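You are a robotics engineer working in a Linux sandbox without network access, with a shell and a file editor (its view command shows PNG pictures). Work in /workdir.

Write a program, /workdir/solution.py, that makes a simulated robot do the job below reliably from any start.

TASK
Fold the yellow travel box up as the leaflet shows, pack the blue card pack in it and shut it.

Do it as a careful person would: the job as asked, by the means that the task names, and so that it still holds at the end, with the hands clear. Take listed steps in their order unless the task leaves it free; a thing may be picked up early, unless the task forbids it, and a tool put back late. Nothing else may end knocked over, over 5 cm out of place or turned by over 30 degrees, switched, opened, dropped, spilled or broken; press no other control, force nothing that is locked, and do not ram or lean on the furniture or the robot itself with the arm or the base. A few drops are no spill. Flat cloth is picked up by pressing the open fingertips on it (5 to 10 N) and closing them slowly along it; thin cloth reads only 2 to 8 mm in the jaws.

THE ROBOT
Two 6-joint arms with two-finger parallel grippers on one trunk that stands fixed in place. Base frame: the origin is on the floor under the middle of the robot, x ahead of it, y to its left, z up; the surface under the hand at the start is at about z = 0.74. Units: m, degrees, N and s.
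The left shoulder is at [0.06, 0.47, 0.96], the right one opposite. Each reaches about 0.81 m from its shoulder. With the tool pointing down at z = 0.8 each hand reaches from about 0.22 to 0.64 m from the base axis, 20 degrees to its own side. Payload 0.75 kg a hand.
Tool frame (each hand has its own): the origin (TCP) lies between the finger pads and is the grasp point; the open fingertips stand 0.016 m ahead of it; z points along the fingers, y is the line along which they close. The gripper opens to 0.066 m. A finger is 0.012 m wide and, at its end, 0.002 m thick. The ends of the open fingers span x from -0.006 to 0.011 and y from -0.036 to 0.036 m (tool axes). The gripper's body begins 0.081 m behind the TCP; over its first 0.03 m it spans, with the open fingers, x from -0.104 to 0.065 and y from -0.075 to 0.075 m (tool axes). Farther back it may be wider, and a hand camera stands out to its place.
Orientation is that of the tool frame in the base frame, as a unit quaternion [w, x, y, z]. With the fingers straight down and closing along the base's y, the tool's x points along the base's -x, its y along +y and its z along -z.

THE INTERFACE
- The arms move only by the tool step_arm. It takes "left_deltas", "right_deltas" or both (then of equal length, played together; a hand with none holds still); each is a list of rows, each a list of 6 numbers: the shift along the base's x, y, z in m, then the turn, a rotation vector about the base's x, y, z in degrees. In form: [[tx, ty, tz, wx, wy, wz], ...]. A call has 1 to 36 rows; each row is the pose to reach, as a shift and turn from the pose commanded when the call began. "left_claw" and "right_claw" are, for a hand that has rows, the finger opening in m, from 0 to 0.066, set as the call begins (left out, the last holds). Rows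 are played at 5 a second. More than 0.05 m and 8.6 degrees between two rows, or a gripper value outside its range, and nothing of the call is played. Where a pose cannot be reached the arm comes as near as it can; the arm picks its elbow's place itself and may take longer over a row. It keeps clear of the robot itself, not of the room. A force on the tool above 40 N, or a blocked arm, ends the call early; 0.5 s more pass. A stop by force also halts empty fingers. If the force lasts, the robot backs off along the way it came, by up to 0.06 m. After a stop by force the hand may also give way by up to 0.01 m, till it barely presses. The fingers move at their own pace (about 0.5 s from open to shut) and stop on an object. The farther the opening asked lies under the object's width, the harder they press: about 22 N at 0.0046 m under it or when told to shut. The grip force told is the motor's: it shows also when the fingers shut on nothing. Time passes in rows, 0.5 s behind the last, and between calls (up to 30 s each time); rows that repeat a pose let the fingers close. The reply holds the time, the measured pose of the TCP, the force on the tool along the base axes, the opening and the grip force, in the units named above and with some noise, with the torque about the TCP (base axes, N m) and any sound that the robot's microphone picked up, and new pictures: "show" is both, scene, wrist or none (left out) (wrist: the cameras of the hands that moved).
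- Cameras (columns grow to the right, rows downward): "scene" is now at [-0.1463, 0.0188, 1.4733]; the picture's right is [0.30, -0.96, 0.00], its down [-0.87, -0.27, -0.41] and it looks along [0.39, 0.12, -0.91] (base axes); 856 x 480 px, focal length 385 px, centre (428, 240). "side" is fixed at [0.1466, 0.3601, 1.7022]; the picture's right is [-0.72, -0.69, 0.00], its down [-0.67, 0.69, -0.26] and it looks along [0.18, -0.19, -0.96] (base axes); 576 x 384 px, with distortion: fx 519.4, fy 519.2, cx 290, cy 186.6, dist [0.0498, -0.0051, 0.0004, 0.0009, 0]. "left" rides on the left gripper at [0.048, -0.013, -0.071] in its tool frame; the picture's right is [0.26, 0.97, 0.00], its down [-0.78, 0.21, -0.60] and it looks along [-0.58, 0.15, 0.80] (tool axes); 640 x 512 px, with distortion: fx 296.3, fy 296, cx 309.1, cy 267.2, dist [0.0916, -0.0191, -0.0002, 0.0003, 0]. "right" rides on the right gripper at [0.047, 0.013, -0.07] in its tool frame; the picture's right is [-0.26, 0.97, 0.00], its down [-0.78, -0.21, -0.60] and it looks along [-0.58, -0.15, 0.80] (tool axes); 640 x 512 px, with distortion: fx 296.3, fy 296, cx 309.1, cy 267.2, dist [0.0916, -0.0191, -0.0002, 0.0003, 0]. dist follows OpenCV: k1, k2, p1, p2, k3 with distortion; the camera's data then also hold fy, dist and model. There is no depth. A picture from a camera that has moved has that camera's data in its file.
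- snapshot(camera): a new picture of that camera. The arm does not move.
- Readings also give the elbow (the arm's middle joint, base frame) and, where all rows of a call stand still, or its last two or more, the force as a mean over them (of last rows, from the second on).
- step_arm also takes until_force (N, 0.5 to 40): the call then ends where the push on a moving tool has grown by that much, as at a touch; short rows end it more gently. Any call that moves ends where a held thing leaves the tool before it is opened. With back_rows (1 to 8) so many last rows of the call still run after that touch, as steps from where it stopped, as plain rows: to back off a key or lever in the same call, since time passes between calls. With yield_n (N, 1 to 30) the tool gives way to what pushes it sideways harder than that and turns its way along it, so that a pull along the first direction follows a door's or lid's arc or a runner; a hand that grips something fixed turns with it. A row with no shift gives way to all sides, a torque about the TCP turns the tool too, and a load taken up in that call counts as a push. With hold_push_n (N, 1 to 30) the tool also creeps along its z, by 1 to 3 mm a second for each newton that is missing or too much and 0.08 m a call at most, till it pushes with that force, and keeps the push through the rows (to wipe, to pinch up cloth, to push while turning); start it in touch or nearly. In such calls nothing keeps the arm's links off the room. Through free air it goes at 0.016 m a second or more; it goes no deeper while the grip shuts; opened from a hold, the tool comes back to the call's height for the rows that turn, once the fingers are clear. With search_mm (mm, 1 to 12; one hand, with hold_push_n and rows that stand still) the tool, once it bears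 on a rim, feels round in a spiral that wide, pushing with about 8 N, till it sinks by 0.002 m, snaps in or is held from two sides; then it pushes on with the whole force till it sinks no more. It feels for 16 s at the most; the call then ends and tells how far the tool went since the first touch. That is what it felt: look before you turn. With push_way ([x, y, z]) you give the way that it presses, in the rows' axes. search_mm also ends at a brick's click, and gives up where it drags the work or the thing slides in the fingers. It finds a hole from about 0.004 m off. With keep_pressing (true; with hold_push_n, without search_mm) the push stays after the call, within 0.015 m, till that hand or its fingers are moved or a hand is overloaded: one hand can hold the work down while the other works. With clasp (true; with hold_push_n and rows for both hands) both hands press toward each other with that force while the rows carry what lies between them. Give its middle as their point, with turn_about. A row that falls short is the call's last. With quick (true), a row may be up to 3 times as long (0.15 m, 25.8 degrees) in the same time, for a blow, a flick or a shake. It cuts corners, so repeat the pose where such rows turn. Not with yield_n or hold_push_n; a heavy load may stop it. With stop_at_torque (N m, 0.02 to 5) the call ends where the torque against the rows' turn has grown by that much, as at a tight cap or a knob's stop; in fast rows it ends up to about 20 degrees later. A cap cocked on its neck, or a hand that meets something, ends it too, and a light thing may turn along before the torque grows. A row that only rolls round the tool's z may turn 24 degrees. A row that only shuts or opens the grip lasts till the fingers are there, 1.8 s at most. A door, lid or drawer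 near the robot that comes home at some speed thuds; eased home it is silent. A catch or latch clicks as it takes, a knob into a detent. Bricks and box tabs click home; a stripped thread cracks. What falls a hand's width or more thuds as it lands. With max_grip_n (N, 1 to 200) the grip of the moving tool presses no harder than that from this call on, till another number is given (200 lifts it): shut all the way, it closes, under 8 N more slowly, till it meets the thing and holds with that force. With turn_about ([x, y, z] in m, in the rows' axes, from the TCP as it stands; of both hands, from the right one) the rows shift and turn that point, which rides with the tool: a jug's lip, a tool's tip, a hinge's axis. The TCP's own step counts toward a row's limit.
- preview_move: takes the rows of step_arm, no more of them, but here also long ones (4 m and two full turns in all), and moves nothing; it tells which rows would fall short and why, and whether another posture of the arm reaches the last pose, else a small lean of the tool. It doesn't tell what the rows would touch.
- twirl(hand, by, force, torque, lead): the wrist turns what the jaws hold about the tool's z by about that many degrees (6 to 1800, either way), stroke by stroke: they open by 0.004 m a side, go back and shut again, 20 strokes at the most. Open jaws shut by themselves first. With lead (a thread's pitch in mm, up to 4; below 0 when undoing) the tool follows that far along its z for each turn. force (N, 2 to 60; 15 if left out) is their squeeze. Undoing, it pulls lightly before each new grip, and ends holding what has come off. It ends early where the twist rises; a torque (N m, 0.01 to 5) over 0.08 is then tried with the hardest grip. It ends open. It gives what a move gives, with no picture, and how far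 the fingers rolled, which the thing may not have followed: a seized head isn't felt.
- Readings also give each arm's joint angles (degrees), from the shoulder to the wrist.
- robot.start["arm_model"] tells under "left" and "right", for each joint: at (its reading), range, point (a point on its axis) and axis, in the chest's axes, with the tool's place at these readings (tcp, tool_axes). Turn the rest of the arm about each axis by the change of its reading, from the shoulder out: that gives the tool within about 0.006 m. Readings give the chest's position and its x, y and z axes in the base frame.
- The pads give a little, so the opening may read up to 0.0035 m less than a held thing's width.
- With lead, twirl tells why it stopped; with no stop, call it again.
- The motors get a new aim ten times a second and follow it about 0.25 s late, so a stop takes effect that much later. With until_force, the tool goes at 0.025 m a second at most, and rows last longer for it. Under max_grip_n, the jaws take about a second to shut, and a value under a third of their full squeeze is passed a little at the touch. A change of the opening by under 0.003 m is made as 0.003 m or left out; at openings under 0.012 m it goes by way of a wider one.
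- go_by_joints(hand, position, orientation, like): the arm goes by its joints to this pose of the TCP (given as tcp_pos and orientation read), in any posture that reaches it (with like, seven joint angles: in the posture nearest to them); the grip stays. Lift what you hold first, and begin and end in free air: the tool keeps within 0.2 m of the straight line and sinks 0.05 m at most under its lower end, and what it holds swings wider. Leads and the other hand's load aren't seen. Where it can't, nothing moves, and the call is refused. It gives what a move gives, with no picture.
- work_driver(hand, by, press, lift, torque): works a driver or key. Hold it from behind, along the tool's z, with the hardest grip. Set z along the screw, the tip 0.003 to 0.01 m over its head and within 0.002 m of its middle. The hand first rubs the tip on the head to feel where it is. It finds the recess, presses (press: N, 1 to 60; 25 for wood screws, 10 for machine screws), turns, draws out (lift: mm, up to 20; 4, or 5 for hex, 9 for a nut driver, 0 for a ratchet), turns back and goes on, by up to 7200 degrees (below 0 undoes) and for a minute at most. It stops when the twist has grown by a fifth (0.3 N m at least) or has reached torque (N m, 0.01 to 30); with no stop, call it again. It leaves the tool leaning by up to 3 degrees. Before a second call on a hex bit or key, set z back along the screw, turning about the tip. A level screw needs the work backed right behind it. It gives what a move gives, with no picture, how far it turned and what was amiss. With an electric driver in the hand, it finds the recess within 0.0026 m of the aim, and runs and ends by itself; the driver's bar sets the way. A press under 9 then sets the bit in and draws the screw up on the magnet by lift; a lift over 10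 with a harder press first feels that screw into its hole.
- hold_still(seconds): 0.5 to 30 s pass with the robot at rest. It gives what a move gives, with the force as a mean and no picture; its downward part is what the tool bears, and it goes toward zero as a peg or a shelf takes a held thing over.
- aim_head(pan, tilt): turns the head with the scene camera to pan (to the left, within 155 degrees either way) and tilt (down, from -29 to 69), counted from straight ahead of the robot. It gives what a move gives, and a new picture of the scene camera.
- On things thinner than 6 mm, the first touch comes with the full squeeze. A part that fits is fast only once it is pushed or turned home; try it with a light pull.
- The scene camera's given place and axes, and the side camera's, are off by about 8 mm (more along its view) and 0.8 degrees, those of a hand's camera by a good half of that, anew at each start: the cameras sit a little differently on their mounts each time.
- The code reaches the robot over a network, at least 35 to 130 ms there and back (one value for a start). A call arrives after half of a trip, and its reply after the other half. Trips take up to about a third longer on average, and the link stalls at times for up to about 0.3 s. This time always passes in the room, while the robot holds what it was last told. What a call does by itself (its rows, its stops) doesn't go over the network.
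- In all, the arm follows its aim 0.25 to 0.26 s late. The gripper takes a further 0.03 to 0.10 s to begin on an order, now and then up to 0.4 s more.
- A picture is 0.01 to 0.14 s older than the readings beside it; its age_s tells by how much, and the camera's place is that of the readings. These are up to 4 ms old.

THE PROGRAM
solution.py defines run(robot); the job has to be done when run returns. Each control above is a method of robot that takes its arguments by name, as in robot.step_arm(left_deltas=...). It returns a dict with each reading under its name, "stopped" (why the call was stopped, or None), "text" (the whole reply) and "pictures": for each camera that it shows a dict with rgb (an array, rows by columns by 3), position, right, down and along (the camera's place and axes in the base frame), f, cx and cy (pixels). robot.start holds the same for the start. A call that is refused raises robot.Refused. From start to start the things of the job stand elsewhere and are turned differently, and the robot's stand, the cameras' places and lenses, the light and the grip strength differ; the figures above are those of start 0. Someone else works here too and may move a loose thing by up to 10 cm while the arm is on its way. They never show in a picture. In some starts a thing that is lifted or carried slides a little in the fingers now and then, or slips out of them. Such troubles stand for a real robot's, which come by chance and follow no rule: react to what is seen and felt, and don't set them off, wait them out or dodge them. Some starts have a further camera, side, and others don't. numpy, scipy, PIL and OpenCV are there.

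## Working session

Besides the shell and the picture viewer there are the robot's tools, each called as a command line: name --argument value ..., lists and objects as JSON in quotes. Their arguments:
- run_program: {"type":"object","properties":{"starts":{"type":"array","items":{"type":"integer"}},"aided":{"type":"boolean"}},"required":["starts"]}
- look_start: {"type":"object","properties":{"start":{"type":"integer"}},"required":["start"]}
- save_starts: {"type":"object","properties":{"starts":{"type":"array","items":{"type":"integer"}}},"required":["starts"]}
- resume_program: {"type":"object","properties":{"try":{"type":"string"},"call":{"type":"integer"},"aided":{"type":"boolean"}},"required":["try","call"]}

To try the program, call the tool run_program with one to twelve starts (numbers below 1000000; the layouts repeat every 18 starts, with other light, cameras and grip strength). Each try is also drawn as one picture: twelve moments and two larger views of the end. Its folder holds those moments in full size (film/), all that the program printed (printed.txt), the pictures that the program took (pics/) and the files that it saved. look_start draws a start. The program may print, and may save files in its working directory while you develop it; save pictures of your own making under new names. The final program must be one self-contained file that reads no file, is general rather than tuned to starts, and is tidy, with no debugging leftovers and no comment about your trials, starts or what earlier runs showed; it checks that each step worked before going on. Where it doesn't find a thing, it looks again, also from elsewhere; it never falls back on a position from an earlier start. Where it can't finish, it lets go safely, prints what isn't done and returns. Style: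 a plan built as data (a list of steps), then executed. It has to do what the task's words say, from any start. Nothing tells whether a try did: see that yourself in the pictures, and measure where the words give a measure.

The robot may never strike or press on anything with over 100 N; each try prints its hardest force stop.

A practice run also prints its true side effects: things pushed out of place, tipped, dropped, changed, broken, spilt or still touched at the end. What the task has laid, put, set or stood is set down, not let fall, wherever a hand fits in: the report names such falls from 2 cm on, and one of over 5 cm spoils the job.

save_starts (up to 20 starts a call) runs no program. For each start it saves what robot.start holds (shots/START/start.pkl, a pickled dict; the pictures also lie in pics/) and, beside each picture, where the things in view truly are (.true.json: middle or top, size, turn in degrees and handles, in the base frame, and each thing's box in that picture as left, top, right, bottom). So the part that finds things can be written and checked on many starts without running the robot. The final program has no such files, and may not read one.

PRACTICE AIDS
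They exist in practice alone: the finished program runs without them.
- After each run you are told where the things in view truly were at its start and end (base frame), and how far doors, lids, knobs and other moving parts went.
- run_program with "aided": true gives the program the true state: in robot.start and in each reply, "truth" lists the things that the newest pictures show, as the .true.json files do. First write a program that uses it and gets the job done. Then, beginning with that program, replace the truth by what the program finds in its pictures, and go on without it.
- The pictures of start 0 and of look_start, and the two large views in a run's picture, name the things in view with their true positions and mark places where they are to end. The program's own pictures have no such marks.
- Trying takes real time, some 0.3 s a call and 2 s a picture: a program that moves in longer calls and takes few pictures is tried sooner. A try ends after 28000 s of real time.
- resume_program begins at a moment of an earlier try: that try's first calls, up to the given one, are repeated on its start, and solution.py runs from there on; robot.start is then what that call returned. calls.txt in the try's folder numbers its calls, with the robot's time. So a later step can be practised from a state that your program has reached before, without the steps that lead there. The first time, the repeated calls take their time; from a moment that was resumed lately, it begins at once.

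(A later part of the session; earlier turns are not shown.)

View /workdir/pics/all0.png

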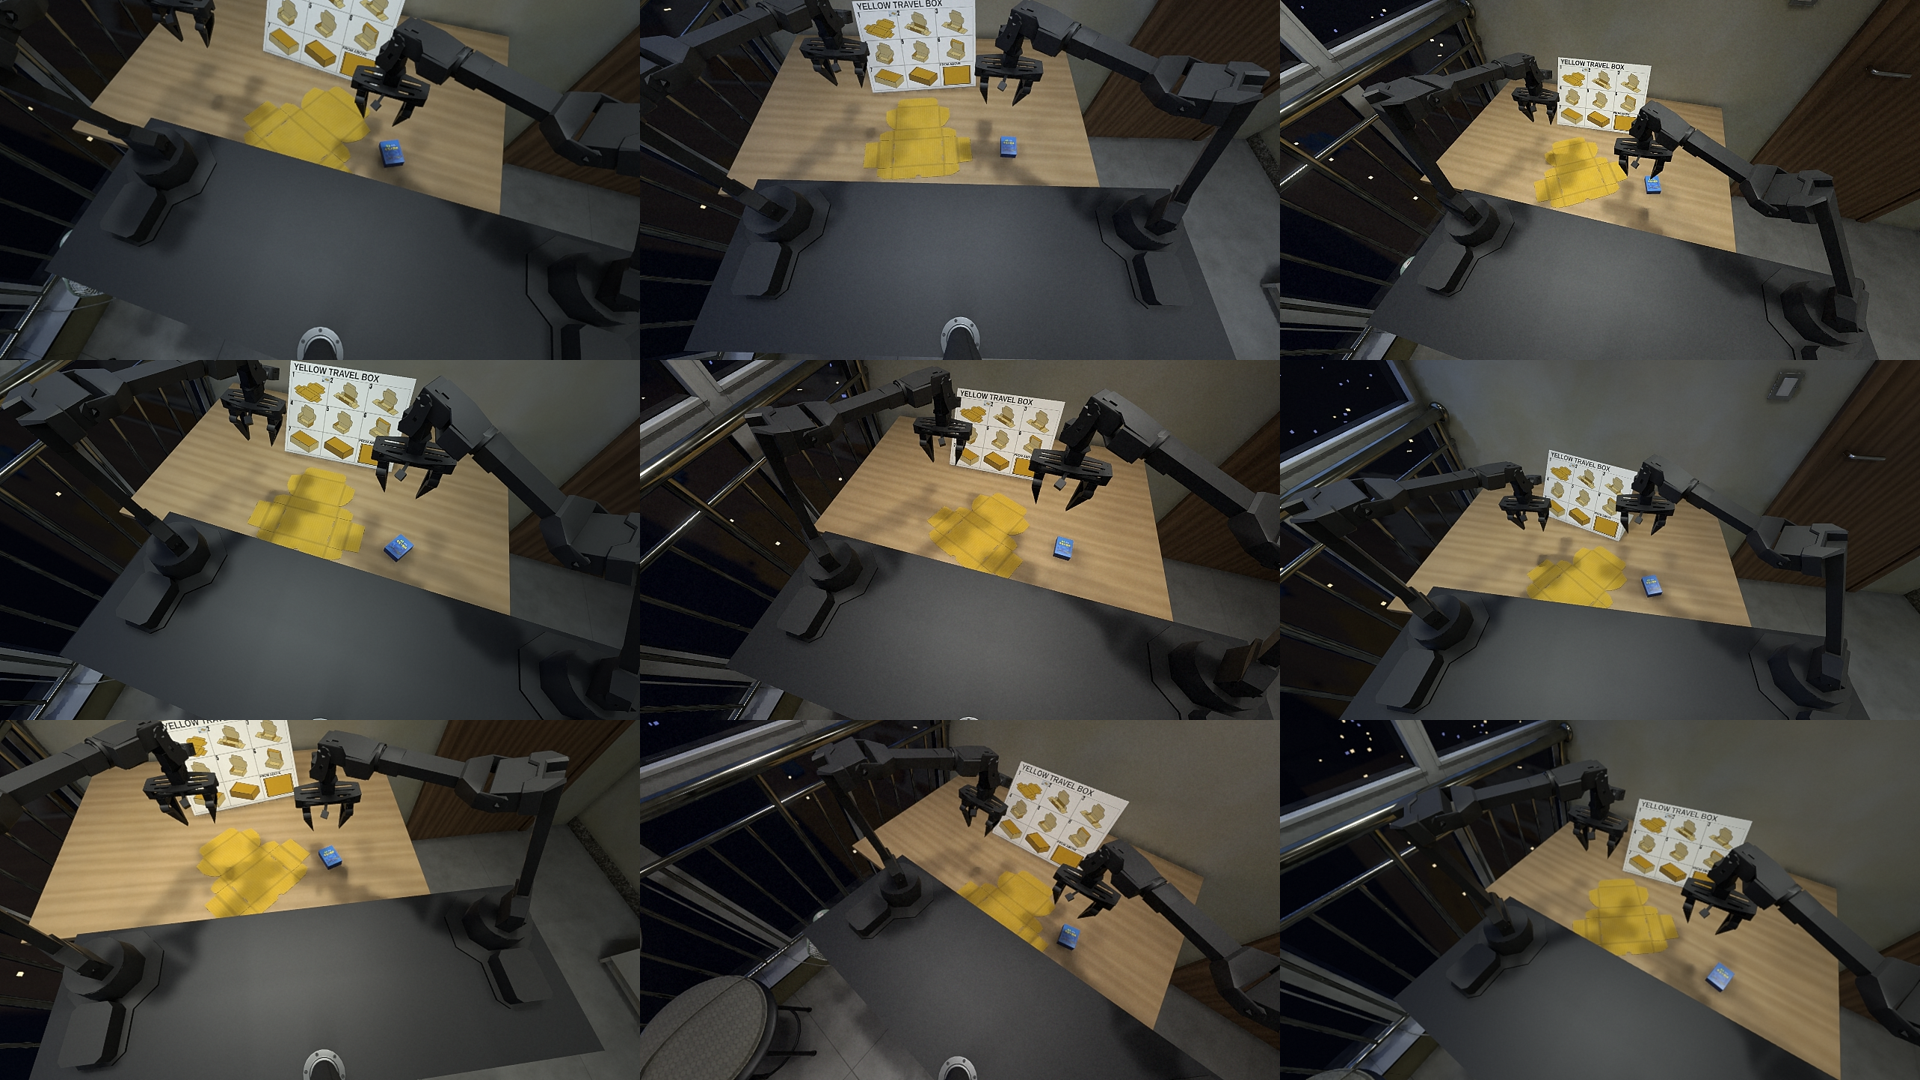

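View /workdir/pics/all1.png

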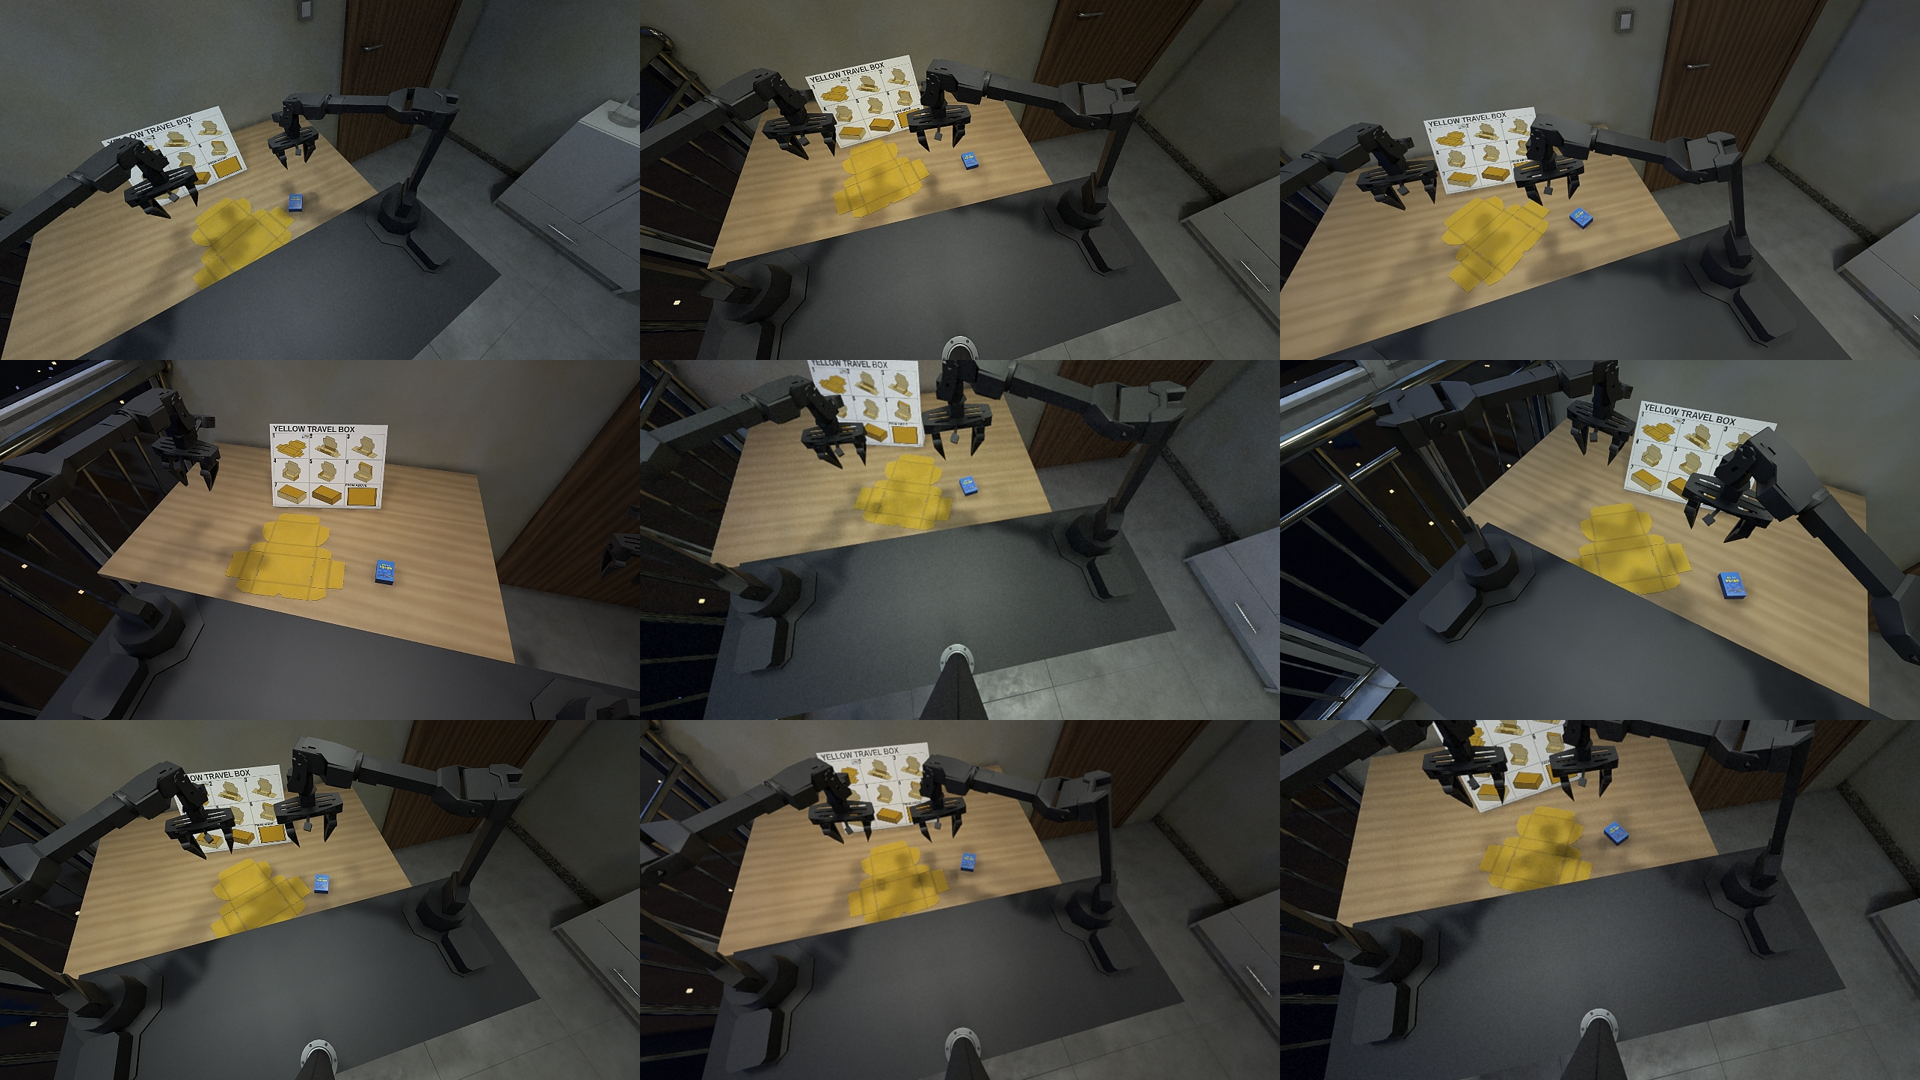

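```bash
cd /workdir && cat > geo.py <<'E'
import json,glob,pickle,numpy as np
from collections import defaultdict
acc=defaultdict(list)
for s in range(18):
    th={}
    for f in glob.glob(f'shots/{s}/pics/*.true.json'):
        for t in json.load(open(f))['things']: th[t['name']]=t
    b=th['yellow travel box'];c=np.array(b['centre'])
    a=np.array(th['yellow travel box left inner wall']['centre'])-np.array(th['yellow travel box right inner wall']['centre'])
    v=a/np.linalg.norm(a); u=np.cross(v,[0,0,1]); R=np.array([u,v,[0,0,1]])
    for n,t in th.items():
        if 'yellow' not in n: continue
        for k in ('centre','pivot','top'):
            if k in t: acc[n,k].append(R@(np.array(t[k])-c))
        if 'axis' in t: acc[n,'axis'].append(R@np.array(t['axis'])/1000)
        if 'handles' in t: acc[n,'h'].append(R@(np.array(t['handles'][0])-c))
        if 'now' in t: acc[n,'now'].append(np.array([t['now'],*t['shut_open']])/1000)
np.set_printoptions(precision=1,suppress=True)
for n in sorted({k[0] for k in acc}):
    print(n[18:].ljust(18),' '.join(f"{k[1]} {np.mean(v,0)*1000}" for k,v in acc.items() if k[0]==n))
E
python3 geo.py; python3 -c "import cv2,scipy,numpy;print(cv2.__version__,scipy.__version__,numpy.__version__)"; pip list 2>/dev/null
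```

```text
4.12.0 1.16.1 2.3.5Traceback (most recent call last):
  File "/workdir/geo.py", line 9, in <module>
    a=np.array(th['yellow travel box left inner wall']['centre'])-np.array(th['yellow travel box right inner wall']['centre'])
                                                                           ~~^^^^^^^^^^^^^^^^^^^^^^^^^^^^^^^^^^^^^^
KeyError: 'yellow travel box right inner wall'
```

```bash
cd /workdir && python3 -c "
from PIL import Image
im=Image.open('shots/12/pics/000_scene.png').crop((280,60,560,340)).resize((1120,1120),Image.LANCZOS);im.save('pics/t.png')
"; cat shots/12/pics/000_scene.json
```

```text
{"position": [-0.125, 0.0199, 1.495], "right": [0.235, -0.972, 0.0], "down": [-0.7383, -0.1785, -0.6504], "along": [0.6321, 0.1529, -0.7596], "f": 376.6, "cx": 428.0, "cy": 240.0, "age_s": 0.139}
```

View /workdir/pics/t.png

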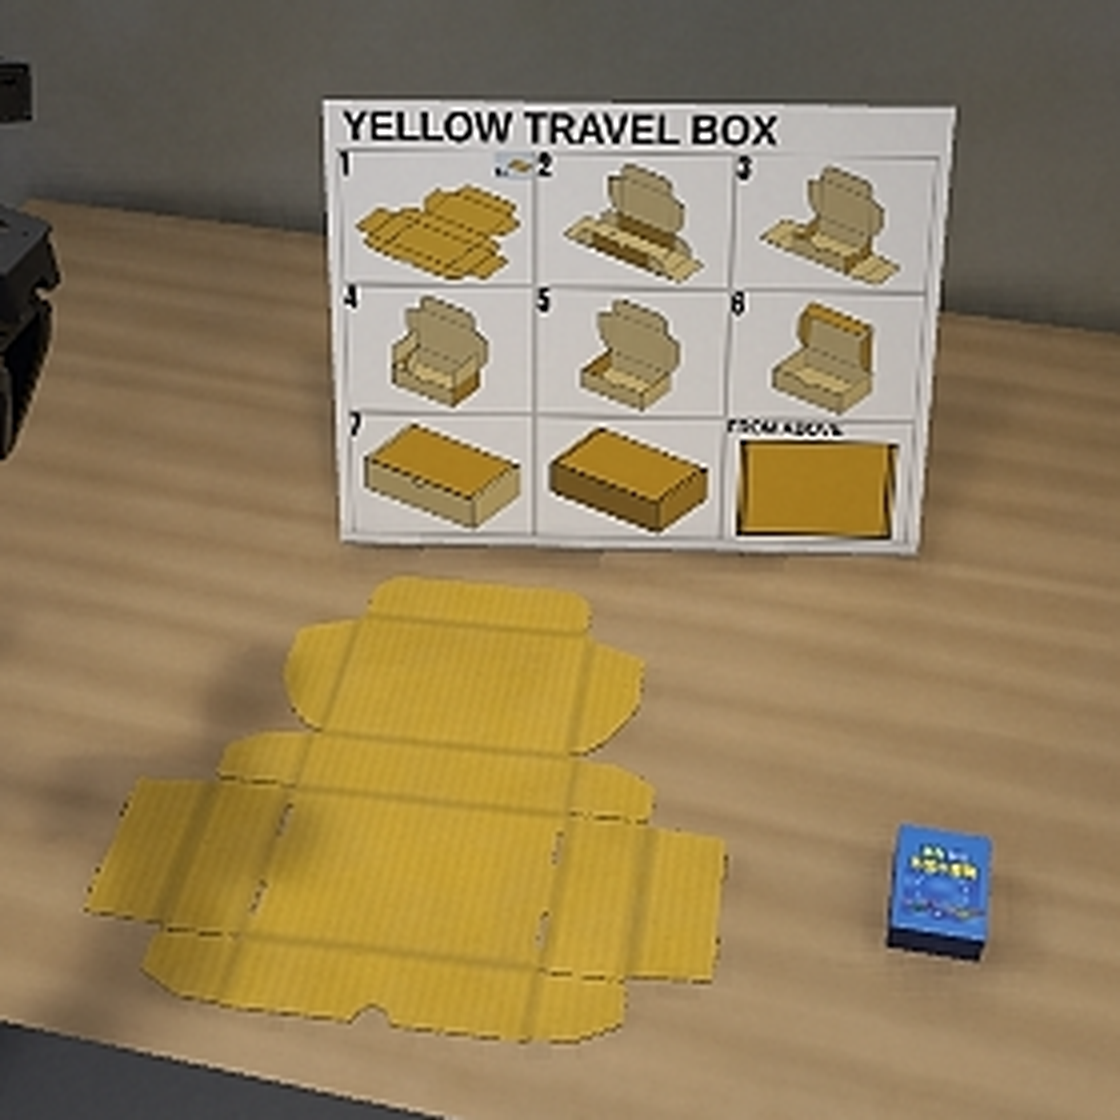

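```bash
mkdir -p /workdir/dev && cd /workdir && cat > dev/lib0.py <<'E'
import numpy as np, cv2, pickle
from scipy.spatial.transform import Rotation as Rot, Slerp
np.set_printoptions(precision=4,suppress=True,linewidth=160)
def q2R(q): return Rot.from_quat([q[1],q[2],q[3],q[0]]).as_matrix()
def R2q(R):
    q=Rot.from_matrix(R).as_quat(); return [float(q[3]),float(q[0]),float(q[1]),float(q[2])]
def rv(v): return Rot.from_rotvec(np.radians(v)).as_matrix()
DOWN=np.diag([-1.,1,-1])
class Rig:
    def __init__(s,robot):
        s.r=robot; s.last=robot.start; s.n=0
        s.cmd={h:s.pose(h) for h in('left','right')}
    def pose(s,h): return np.array(s.last[h+'_tcp_pos']),q2R(s.last[h+'_orientation'])
    def go(s,left=None,right=None,v=0.03,w=7,hold=0,**kw):
        T={h:t for h,t in(('left',left),('right',right)) if t is not None}
        n=1
        for h,(p,R) in T.items():
            p0,R0=s.cmd[h]
            n=max(n,int(np.ceil(np.linalg.norm(np.array(p)-p0)/v)),int(np.ceil(np.degrees(Rot.from_matrix(R@R0.T).magnitude())/w)))
        path={h:[] for h in T}
        for h,(p,R) in T.items():
            p0,R0=s.cmd[h]; r=Rot.from_matrix(R@R0.T).as_rotvec()
            for i in list(range(1,n+1))+[n]*hold:
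                path[h].append((p0+(np.array(p)-p0)*i/n,Rot.from_rotvec(r*i/n).as_matrix()@R0))
        N=n+hold
        for a in range(0,N,36):
            k=dict(kw)
            if a+36<N: k.pop('show',None)
            for h in T:
                p0,R0=s.cmd[h]
                k[h+'_deltas']=[[*map(float,p-p0),*map(float,np.degrees(Rot.from_matrix(R@R0.T).as_rotvec()))] for p,R in path[h][a:a+36]]
                s.cmd[h]=path[h][a:a+36][-1]
            s.last=s.r.step_arm(**k)
            if s.last['stopped']: print('STOP',s.last['stopped']); break
        return s.last
    def err(s,h):
        p,R=s.pose(h); p0,R0=s.cmd[h]
        return (p-p0)*1000,np.degrees(Rot.from_matrix(R@R0.T).as_rotvec())
    def save(s,name,rep=None):
        pickle.dump(rep or s.last,open(name+'.pkl','wb'))
E
cat > dev/e1.py <<'E'
def run(robot):
    g=Rig(robot)
    print(robot.start.keys()); print(robot.start.get('truth'))
    import os; print(os.getcwd(), os.path.exists('/workdir/dev/lib0.py'))
    g.go(left=([0.3,0.5,1.05],DOWN))
    print(g.last['text'])
    for i,(y,z) in enumerate([(0.12,0.98),(0.22,0.98),(0.32,0.98),(0.32,0.9),(0.22,0.9),(0.12,0.9)]):
        g.go(left=([0.55,y,z],rv([0,-25,0])@DOWN),show='wrist',hold=1)
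        print(g.err('left')); g.save(f'leaf{i}')
    for i,(x,y) in enumerate([(0.28,0.25),(0.4,0.25),(0.3,0.36),(0.3,0.14),(0.45,0.3),(0.45,0.2)]):
        g.go(left=([x,y,0.86],rv([0,25,0])@DOWN),show='both',hold=1)
        print(g.err('left')); g.save(f'blank{i}')
    print(g.last['text'])
    print(robot.preview_move(right_deltas=[[0,0.3,0,0,0,0],[0,0.9,0,0,0,0]]))
E
cat dev/lib0.py dev/e1.py > solution.py
python3 -c "
import json,numpy as np
c=json.load(open('shots/12/pics/000_scene.json'))
for u,v in [(280+340/4,60+545/4),(280+918/4,60+555/4)]:
    d=np.array(c['along'])+(u-c['cx'])/c['f']*np.array(c['right'])+(v-c['cy'])/c['f']*np.array(c['down'])
    p=np.array(c['position']);print(p+d*(0.74-p[2])/d[2])
"
```

```text
[0.62394537 0.39101774 0.74      ]
[ 0.71277005 -0.02166791  0.74      ]
```

```bash
cd /workdir && sed -i 's/left=(\[0.55,y,z\]/left=([0.57-0.2*y,y,z]/' dev/e1.py && cat dev/lib0.py dev/e1.py > solution.py
```

```text
(no output)
```

run_program --starts '[12]' --aided true

```text
start 12: the program ran to its end; ended at 25 s after 14 calls; force stops 0; side effects: none; picture: runs/002_start12/film.png
truly, at the start (base frame, m): yellow travel box middle [0.367, 0.253, 0.741], turned -84.0 degrees; blue card pack middle [0.419, -0.06, 0.752], turned -89.0 degrees; yellow travel box inside top [0.371, 0.254, 0.742], turned -84.0 degrees; yellow travel box left inner wall middle [0.351, 0.418, 0.741], turned to 0.0 degrees (shut 90.0, open 0.0); yellow travel box left wall top middle [0.354, 0.393, 0.741], turned to 0.0 degrees (shut 90.0, open 0.0); yellow travel box left outer wall middle [0.356, 0.367, 0.741], turned to -0.0 degrees (shut 90.0, open 0.0); yellow travel box left back ear middle [0.434, 0.373, 0.741], turned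 to 0.0 degrees (shut 90.0, open 0.0); yellow travel box left front ear middle [0.279, 0.358, 0.741], turned to -0.0 degrees (shut 90.0, open 0.0); yellow travel box left lid wing middle [0.518, 0.368, 0.741], turned to 0.0 degrees (shut 90.0, open 0.0); yellow travel box back wall middle [0.447, 0.261, 0.741], turned to -0.0 degrees (shut 90.0, open 0.0); yellow travel box front wall middle [0.289, 0.246, 0.741], turned to 0.0 degrees (shut 90.0, open 0.0); yellow travel box lid middle [0.524, 0.268, 0.741], turned to -0.0 degrees (shut 90.0, open 0.0); yellow travel box tuck flap middle [0.599, 0.275, 0.741], turned to -0.0 degrees (shut 90.0, open 0.0); yellow travel box right outer wall middle [0.378, 0.139, 0.741], turned to 0.0 degrees (shut 90.0, open 0.0); yellow travel box right back ear middle [0.456, 0.149, 0.741], turned to 0.0 degrees (shut 90.0, open 0.0)
truly, at the end (base frame, m): yellow travel box middle [0.367, 0.253, 0.741], turned -84.0 degrees; blue card pack middle [0.419, -0.06, 0.752], turned -89.0 degrees; yellow travel box inside top [0.371, 0.254, 0.742], turned -84.0 degrees; yellow travel box right back ear middle [0.456, 0.149, 0.741], turned to 0.0 degrees (shut 90.0, open 0.0); yellow travel box back wall middle [0.447, 0.261, 0.741], turned to -0.0 degrees (shut 90.0, open 0.0); yellow travel box right outer wall middle [0.378, 0.139, 0.741], turned to 0.0 degrees (shut 90.0, open 0.0); yellow travel box right lid wing middle [0.537, 0.169, 0.741], turned to 0.0 degrees (shut 90.0, open 0.0); yellow travel box lid middle [0.524, 0.268, 0.741], turned to -0.0 degrees (shut 90.0, open 0.0); yellow travel box right wall top middle [0.381, 0.113, 0.741], turned to 0.0 degrees (shut 90.0, open 0.0); yellow travel box right inner wall middle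 [0.383, 0.088, 0.741], turned to 0.0 degrees (shut 90.0, open 0.0); yellow travel box right front ear middle [0.3, 0.134, 0.741], turned to -0.0 degrees (shut 90.0, open 0.0); yellow travel box front wall middle [0.289, 0.246, 0.741], turned to 0.0 degrees (shut 90.0, open 0.0); yellow travel box tuck flap middle [0.599, 0.275, 0.741], turned to -0.0 degrees (shut 90.0, open 0.0); yellow travel box left back ear middle [0.434, 0.373, 0.741], turned to 0.0 degrees (shut 90.0, open 0.0); yellow travel box left lid wing middle [0.518, 0.368, 0.741], turned to 0.0 degrees (shut 90.0, open 0.0); yellow travel box left outer wall middle [0.356, 0.367, 0.741], turned to -0.0 degrees (shut 90.0, open 0.0)
truly, parts that move: yellow travel box left inner wall turns from 90 (shut) to 0 (open) degrees: 0 at the start, 0 to 0 on the way, 0 at the end; yellow travel box left wall top turns from 90 (shut) to 0 (open) degrees: 0 at the start, 0 to 0 on the way, 0 at the end; yellow travel box left outer wall turns from 90 (shut) to 0 (open) degrees: -0 at the start, -0 to -0 on the way, -0 at the end; yellow travel box left back ear turns from 90 (shut) to 0 (open) degrees: 0 at the start, 0 to 0 on the way, 0 at the end; yellow travel box left front ear turns from 90 (shut) to 0 (open) degrees: -0 at the start, -0 to -0 on the way, -0 at the end; yellow travel box left lid wing turns from 90 (shut) to 0 (open) degrees: 0 at the start, 0 to 0 on the way, 0 at the end; yellow travel box back wall turns from 90 (shut) to 0 (open) degrees: -0 at the start, -0 to -0 on the way, -0 at the end; yellow travel box front wall turns from 90 (shut) to 0 (open) degrees: 0 at the start, 0 to 0 on the way, 0 at the end
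k wall', 'centre': [0.447, 0.261, 0.741], 'moves': 'turns', 'axis': [0.1, -1.0, 0.0], 'pivot': [0.423, 0.259, 0.741], 'now': -0.0, 'shut_open': [90.0, 0.0]}, {'name': 'yellow travel box right outer wall', 'centre': [0.378, 0.139, 0.741], 'moves': 'turns', 'axis': [-1.0, -0.1, 0.0], 'pivot': [0.376, 0.163, 0.741], 'now': 0.0, 'shut_open': [90.0, 0.0]}, {'name': 'yellow travel box right lid wing', 'centre': [0.537, 0.169, 0.741], 'handles': [[0.551, 0.157, 0.741]], 'moves': 'turns', 'axis': [-1.0, -0.1, 0.0], 'pivot': [0.532, 0.186, 0.741], 'now': 0.0, 'shut_open': [90.0, 0.0]}, {'name': 'yellow travel box lid', 'centre': [0.524, 0.268, 0.741], 'moves': 'turns', 'axis': [0.1, -1.0, 0.0], 'pivot': [0.47, 0.263, 0.741], 'now': -0.0, 'shut_open': [90.0, 0.0]}, {'name': 'yellow travel box right wall top', 'centre': [0.381, 0.113, 0.741], 'moves': 'turns', 'axis': [-1.0, -0.1, 0.0], 'pivot': [0.381, 0.116, 0.741], 'now': 0.0, 'shut_open': [90.0, 0.0]}, {'name': 'yellow travel box right inner wall', 'centre': [0.383, 0.088, 0.741], 'handles': [[0.385, 0.073, 0.741]], 'moves': 'turns', 'axis': [-1.0, -0.1, 0.0], 'pivot': [0.381, 0.111, 0.741], 'now': 0.0, 'shut_open': [90.0, 0.0]}, {'name': 'yellow travel box right front ear', 'centre': [0.3, 0.134, 0.741], 'handles': [[0.306, 0.114, 0.741]], 'moves': 'turns', 'axis': [-1.0, -0.1, 0.0], 'pivot': [0.296, 0.157, 0.741], 'now': -0.0, 'shut_open': [90.0, 0.0]}, {'name': 'yellow travel box front wall', 'centre': [0.289, 0.246, 0.741], 'moves': 'turns', 'axis': [-0.1, 1.0, 0.0], 'pivot': [0.312, 0.248, 0.741], 'now': 0.0, 'shut_open': [90.0, 0.0]}, {'name': 'yellow travel box tuck flap', 'centre': [0.599, 0.275, 0.741], 'handles': [[0.612, 0.277, 0.741]], 'moves': 'turns', 'axis': [0.1, -1.0, 0.0], 'pivot': [0.579, 0.274, 0.741], 'now':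 -0.0, 'shut_open': [90.0, 0.0]}, {'name': 'yellow travel box left back ear', 'centre': [0.434, 0.373, 0.741], 'handles': [[0.428, 0.392, 0.741]], 'moves': 'turns', 'axis': [1.0, 0.1, 0.0], 'pivot': [0.438, 0.349, 0.741], 'now': 0.0, 'shut_open': [90.0, 0.0]}, {'name': 'yellow travel box left lid wing', 'centre': [0.518, 0.368, 0.741], 'handles': [[0.529, 0.383, 0.741]], 'moves': 'turns', 'axis': [1.0, 0.1, 0.0], 'pivot': [0.516, 0.35, 0.741], 'now': 0.0, 'shut_open': [90.0, 0.0]}, {'name': 'yellow travel box left outer wall', 'centre': [0.356, 0.367, 0.741], 'moves': 'turns', 'axis': [1.0, 0.1, 0.0], 'pivot': [0.359, 0.344, 0.741], 'now': -0.0, 'shut_open': [90.0, 0.0]}], 'pictures': {}}
```

```bash
cd /workdir/runs/002_start12 && ls . pics film | head -90 | tr '\n' ' '; cut -c1-400 printed.txt | tail -n +3; cat calls.txt | cut -c1-200 | head; python3 -c "
from PIL import Image
import pickle
W=Image.new('RGB',(3*640,2*512))
for i in range(6):
    d=pickle.load(open(f'leaf{i}.pkl','rb'))
    W.paste(Image.fromarray(d['pictures']['left']['rgb']).rotate(180),((i%3)*640,(i//3)*512))
W.save('/workdir/pics/t.png')
W=Image.new('RGB',(3*640,2*512))
for i in range(6):
    d=pickle.load(open(f'blank{i}.pkl','rb'))
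    W.paste(Image.fromarray(d['pictures']['left']['rgb']).rotate(180),((i%3)*640,(i//3)*512))
W.save('/workdir/pics/t2.png')
"
```

```text
.: blank0.pkl blank1.pkl blank2.pkl blank3.pkl blank4.pkl blank5.pkl calls.txt film film.png leaf0.pkl leaf1.pkl leaf2.pkl leaf3.pkl leaf4.pkl leaf5.pkl pics printed.txt solution.py  film: 00_0s.png 01_5s.png 02_11s.png 03_11s.png 04_15s.png 05_17s.png 06_19s.png 07_21s.png 08_24s.png 09_24s.png 10_25s.png 11_25s.png  pics: 000_left.json 000_left.png 000_right.json 000_right.png 000_scene.json 000_scene.png 000_side.json 000_side.png 002_left.json 002_left.png 004_left.json 004_left.png 005_left.json 005_left.png 006_left.json 006_left.png 007_left.json 007_left.png 009_left.json 009_left.png 010_left.json 010_left.png 010_scene.json 010_scene.png 011_left.json 011_left.png 011_scene.json 011_scene.png 012_left.json 012_left.png 012_scene.json 012_scene.png 013_left.json 013_left.png 013_scene.json 013_scene.png 014_left.json 014_left.png 014_scene.json 014_scene.png 015_left.json 015_left.png 015_scene.json 015_scene.png /workdir/runs/002_start12 True
t: 1.2
left_tcp_pos: [0.3023, 0.4995, 1.0514]
left_orientation: [-0.001, -0.002, 1.0, -0.001]
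left_contact_force: [1.0, 0.0, 0.6]
left_moment: [0.01, 0.04, 0.03]
left_grip_width: 0.066
left_gripper_force: 0.0
left_joint angles: [-7.0, -21.6, 0.0, 113.4, 0.1, 88.4, -6.9]
left_elbow: [0.0051, 0.463, 1.2609]
right_tcp_pos: [0.4023, -0.582, 0.934]
right_orientation: [-0.013, 0.001, 1.0, 0.004]
right_contact_force: [-1.7, 0.5, -0.3]
right_moment: [-0.06, -0.05, -0.02]
right_grip_width: 0.066
right_gripper_force: 0.1
right_joint angles: [-18.1, 5.9, 0.0, 107.4, 0.0, 68.3, -18.1]
right_elbow: [0.146, -0.4978, 1.2519]
left joints allow a turn about the tool's z of: [160.0, -180.0]
chest position: [0.0, -0.0, 0.96]
chest axes: [[1.0, 0.0, 0.0], [0.0, 1.0, 0.0], [0.0, 0.0, 1.0]]
head pan, tilt: [13.6, 49.4]
(array([-1.3,  3.2, -7.3]), array([ 1.0561,  0.1784, -0.0005]))
(array([  0. ,  -0.1, -13.6]), array([1.1432, 0.7625, 0.1361]))
(array([-0.8, -0.2, -9.2]), array([0.6716, 0.6263, 0.1489]))
(array([-1.2, -0.3,  0.8]), array([ 0.2486, -0.5425, -0.0623]))
(array([-3.4,  4.2, -5.2]), array([0.6963, 0.0419, 0.037 ]))
(array([-1.8,  5.5, -6.4]), array([ 1.1936,  0.0419, -0.0876]))
(array([-1.6,  0.3, -2.7]), array([ 0.6713, -0.4023, -0.1488]))
(array([-4.1,  0.9, -0.1]), array([ 0.5217, -0.1784,  0.2363]))
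(array([-2.2, -0.4, -0.9]), array([0.3853, 0.07  , 0.1494]))
(array([-1.7,  5.3, -0.7]), array([ 0.6962, -0.5143, -0.0369]))
(array([-3.8,  0.7, -0.6]), array([ 0.3231, -0.0419,  0.398 ]))
(array([-2.7,  3.7, -3.4]), array([ 0.5592, -0.1784, -0.124 ]))
t: 25.1
left_tcp_pos: [0.4473, 0.2037, 0.8566]
left_orientation: [-0.215, 0.0, 0.977, 0.005]
left_contact_force: [-4.2, 2.5, -0.2]
left_moment: [-0.01, -0.04, -0.04]
left_grip_width: 0.066
left_gripper_force: 0.0
left_joint angles: [29.6, 45.6, 0.0, 61.8, 11.6, 94.7, 28.3]
left_elbow: [0.2821, 0.343, 1.1271]
right_tcp_pos: [0.4022, -0.5819, 0.9339]
right_orientation: [-0.013, 0.001, 1.0, 0.004]
right_contact_force: [0.0, -0.3, 0.3]
right_moment: [0.01, 0.01, 0.03]
right_grip_width: 0.066
right_gripper_force: 0.0
right_joint angles: [-18.1, 5.9, 0.0, 107.4, 0.0, 68.3, -18.1]
right_elbow: [0.146, -0.4978, 1.2519]
left joints allow a turn about the tool's z of: [200.0, -140.0]
chest position: [0.0, -0.0, 0.96]
chest axes: [[1.0, 0.0, 0.0], [0.0, 1.0, 0.0], [0.0, 0.0, 1.0]]
head pan, tilt: [13.6, 49.4]
{'stopped': None, 'text': 'right hand would fall short: row 2 (row 2: the arm is stretched; short by 0.324 m and 0.0 degrees; no clear posture reaches the last pose from here)', 'right hand would fall short': 'row 2 (row 2: the arm is stretched; short by 0.324 m and 0.0 degrees; no clear posture reaches the last pose from here)', 'truth': [{'name': 'yellow travel box', 'centre': [0.367, 0.253, 0.7
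1 1.2 s step_arm
2 5.1 s step_arm
3 6.7 s step_arm
4 8.2 s step_arm
5 9.6 s step_arm
6 11.1 s step_arm
7 12.7 s step_arm
8 15.4 s step_arm
9 17.0 s step_arm
10 18.8 s step_arm
```

View /workdir/pics/t.png

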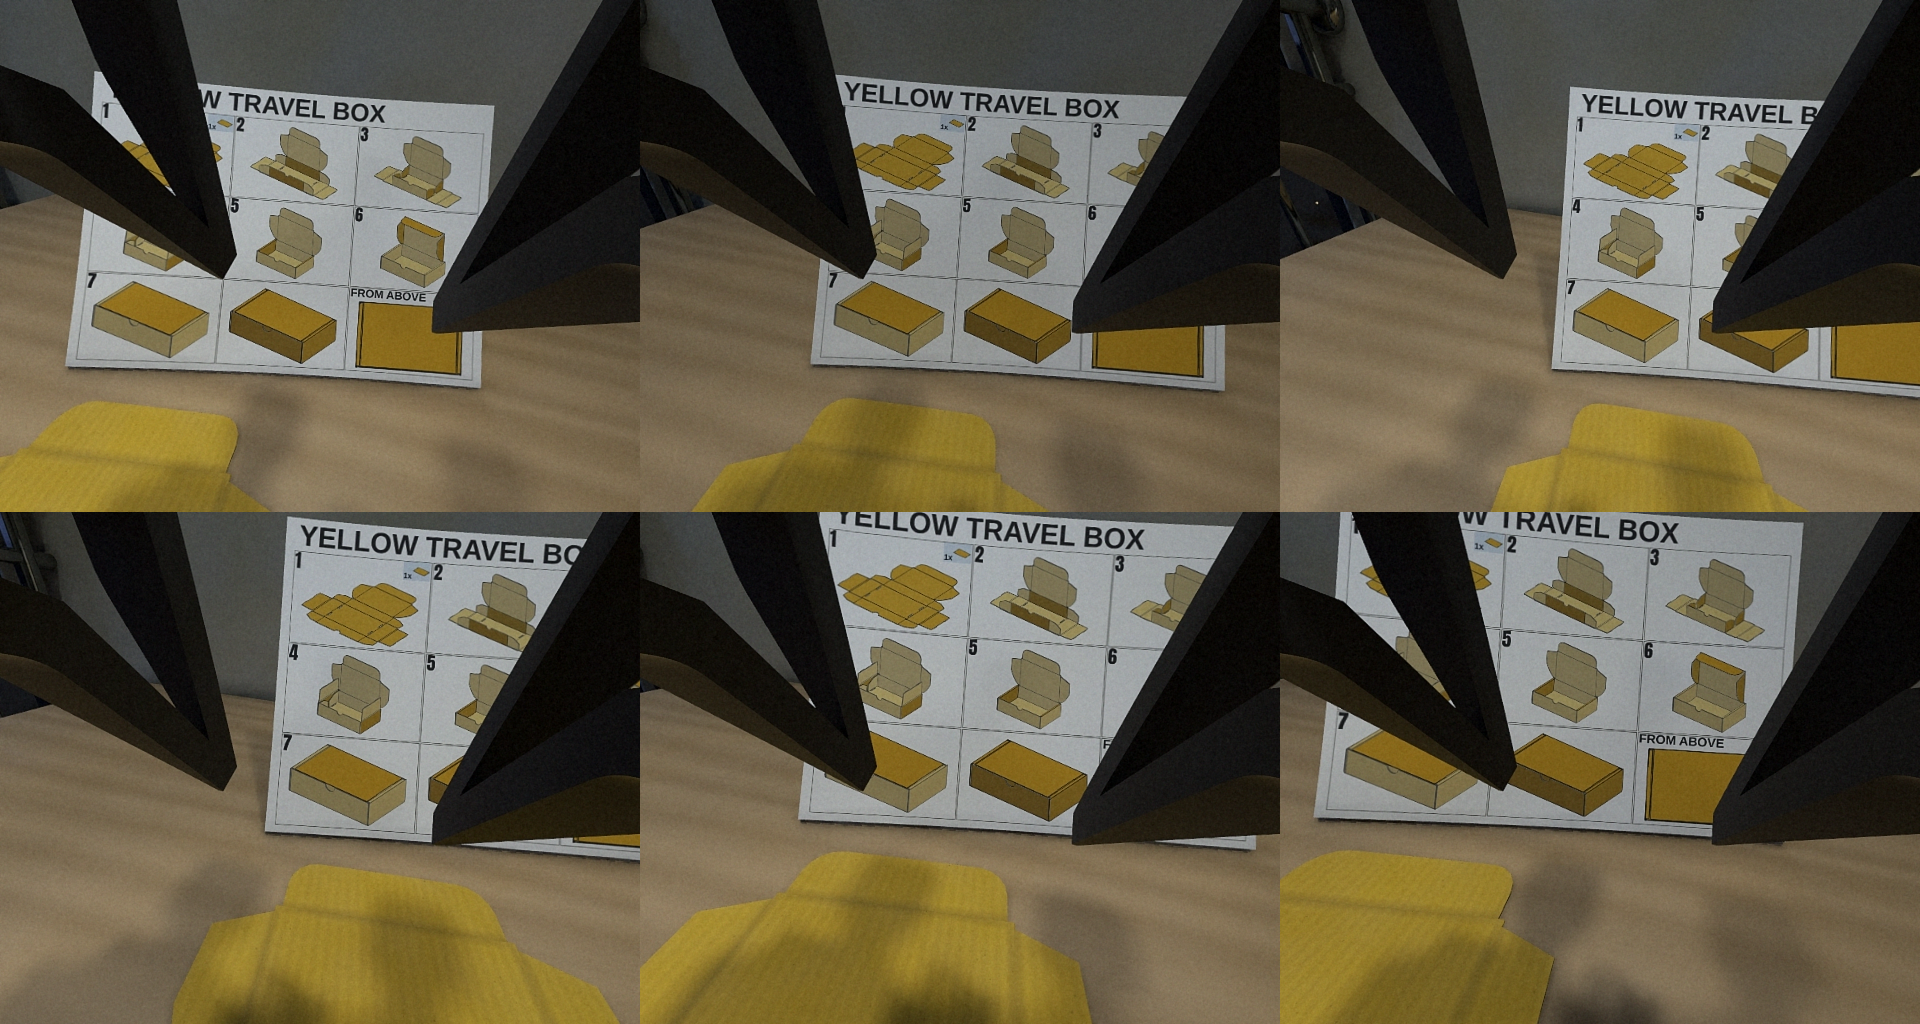

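View /workdir/pics/t2.png

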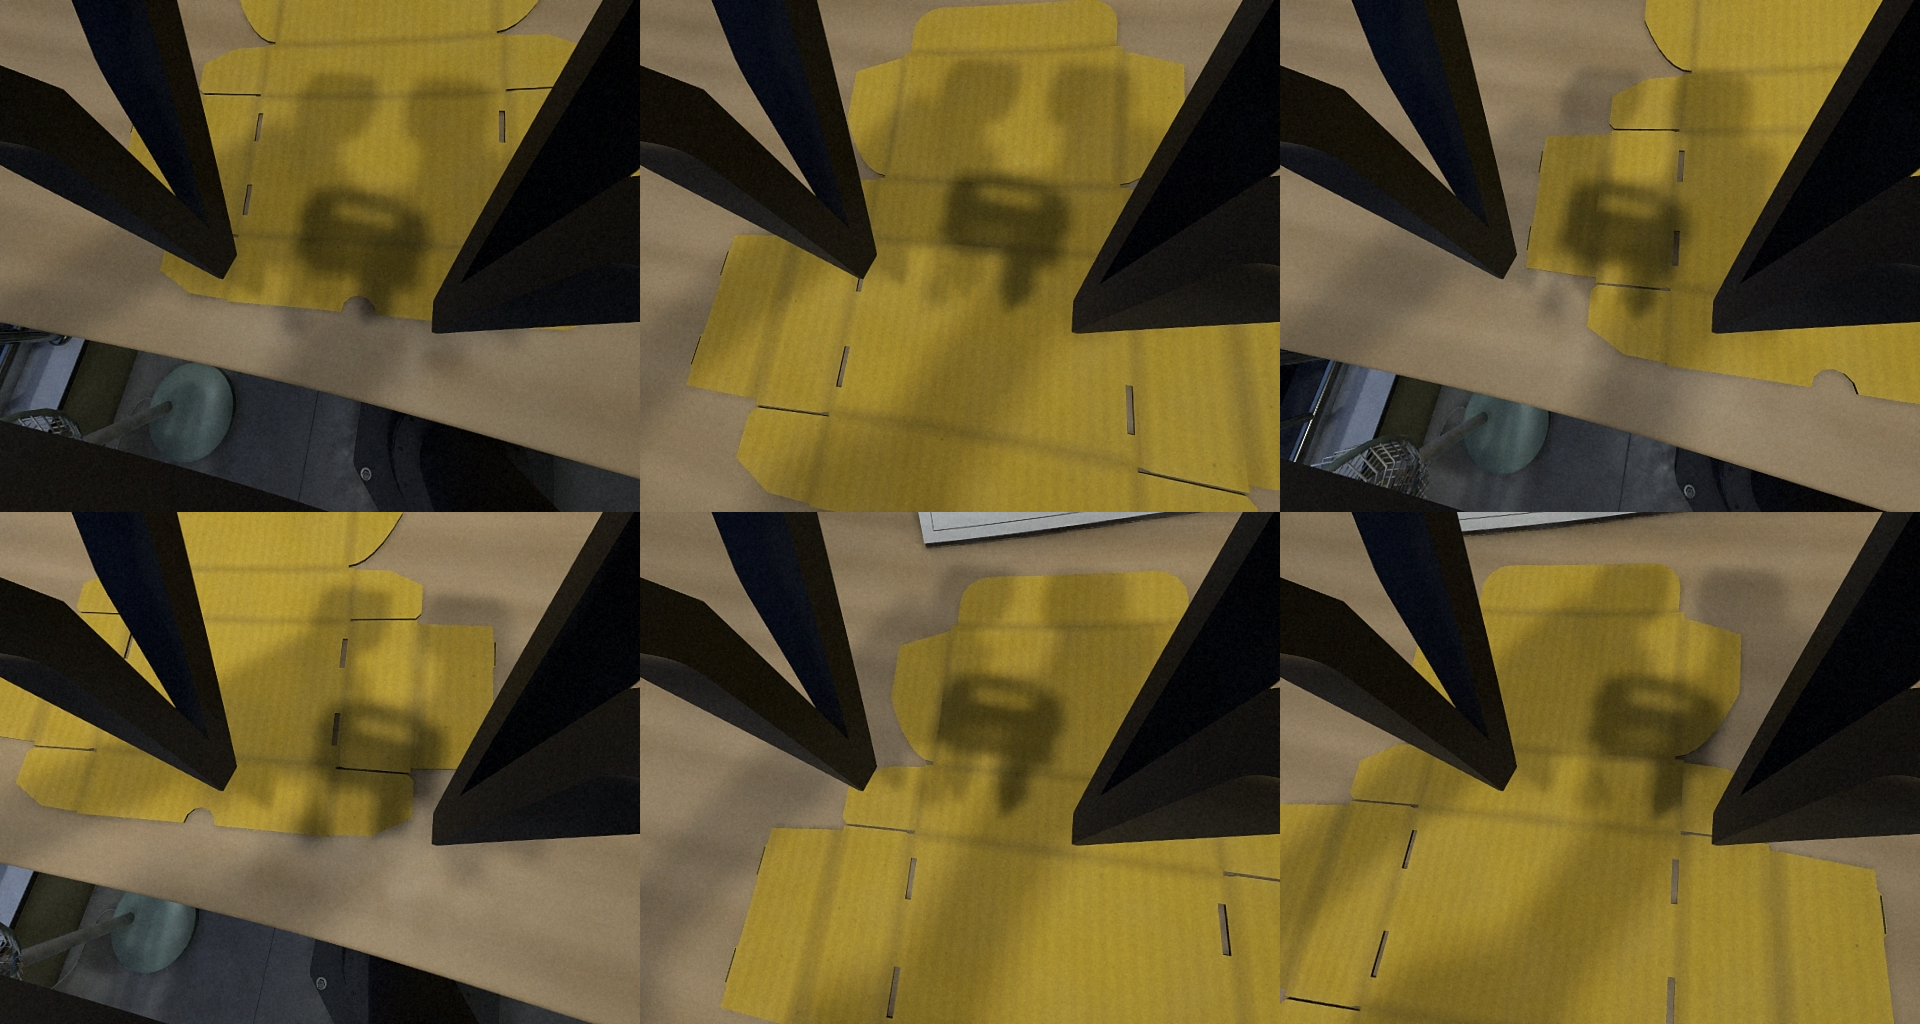

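```bash
cd /workdir/runs/002_start12 && python3 -c "
from PIL import Image
import pickle
d=pickle.load(open('leaf4.pkl','rb'));a=Image.fromarray(d['pictures']['left']['rgb']).rotate(180).crop((170,10,490,330)).resize((960,960),Image.LANCZOS)
d=pickle.load(open('leaf5.pkl','rb'));b=Image.fromarray(d['pictures']['left']['rgb']).rotate(180).crop((200,10,520,330)).resize((960,960),Image.LANCZOS)
W=Image.new('RGB',(1920,960));W.paste(a,(0,0));W.paste(b,(960,0));W.save('/workdir/pics/t.png')
print(Image.open('film.png').size,Image.open('film/05_17s.png').size)
"
```

```text
(1280, 1000) (640, 400)
```

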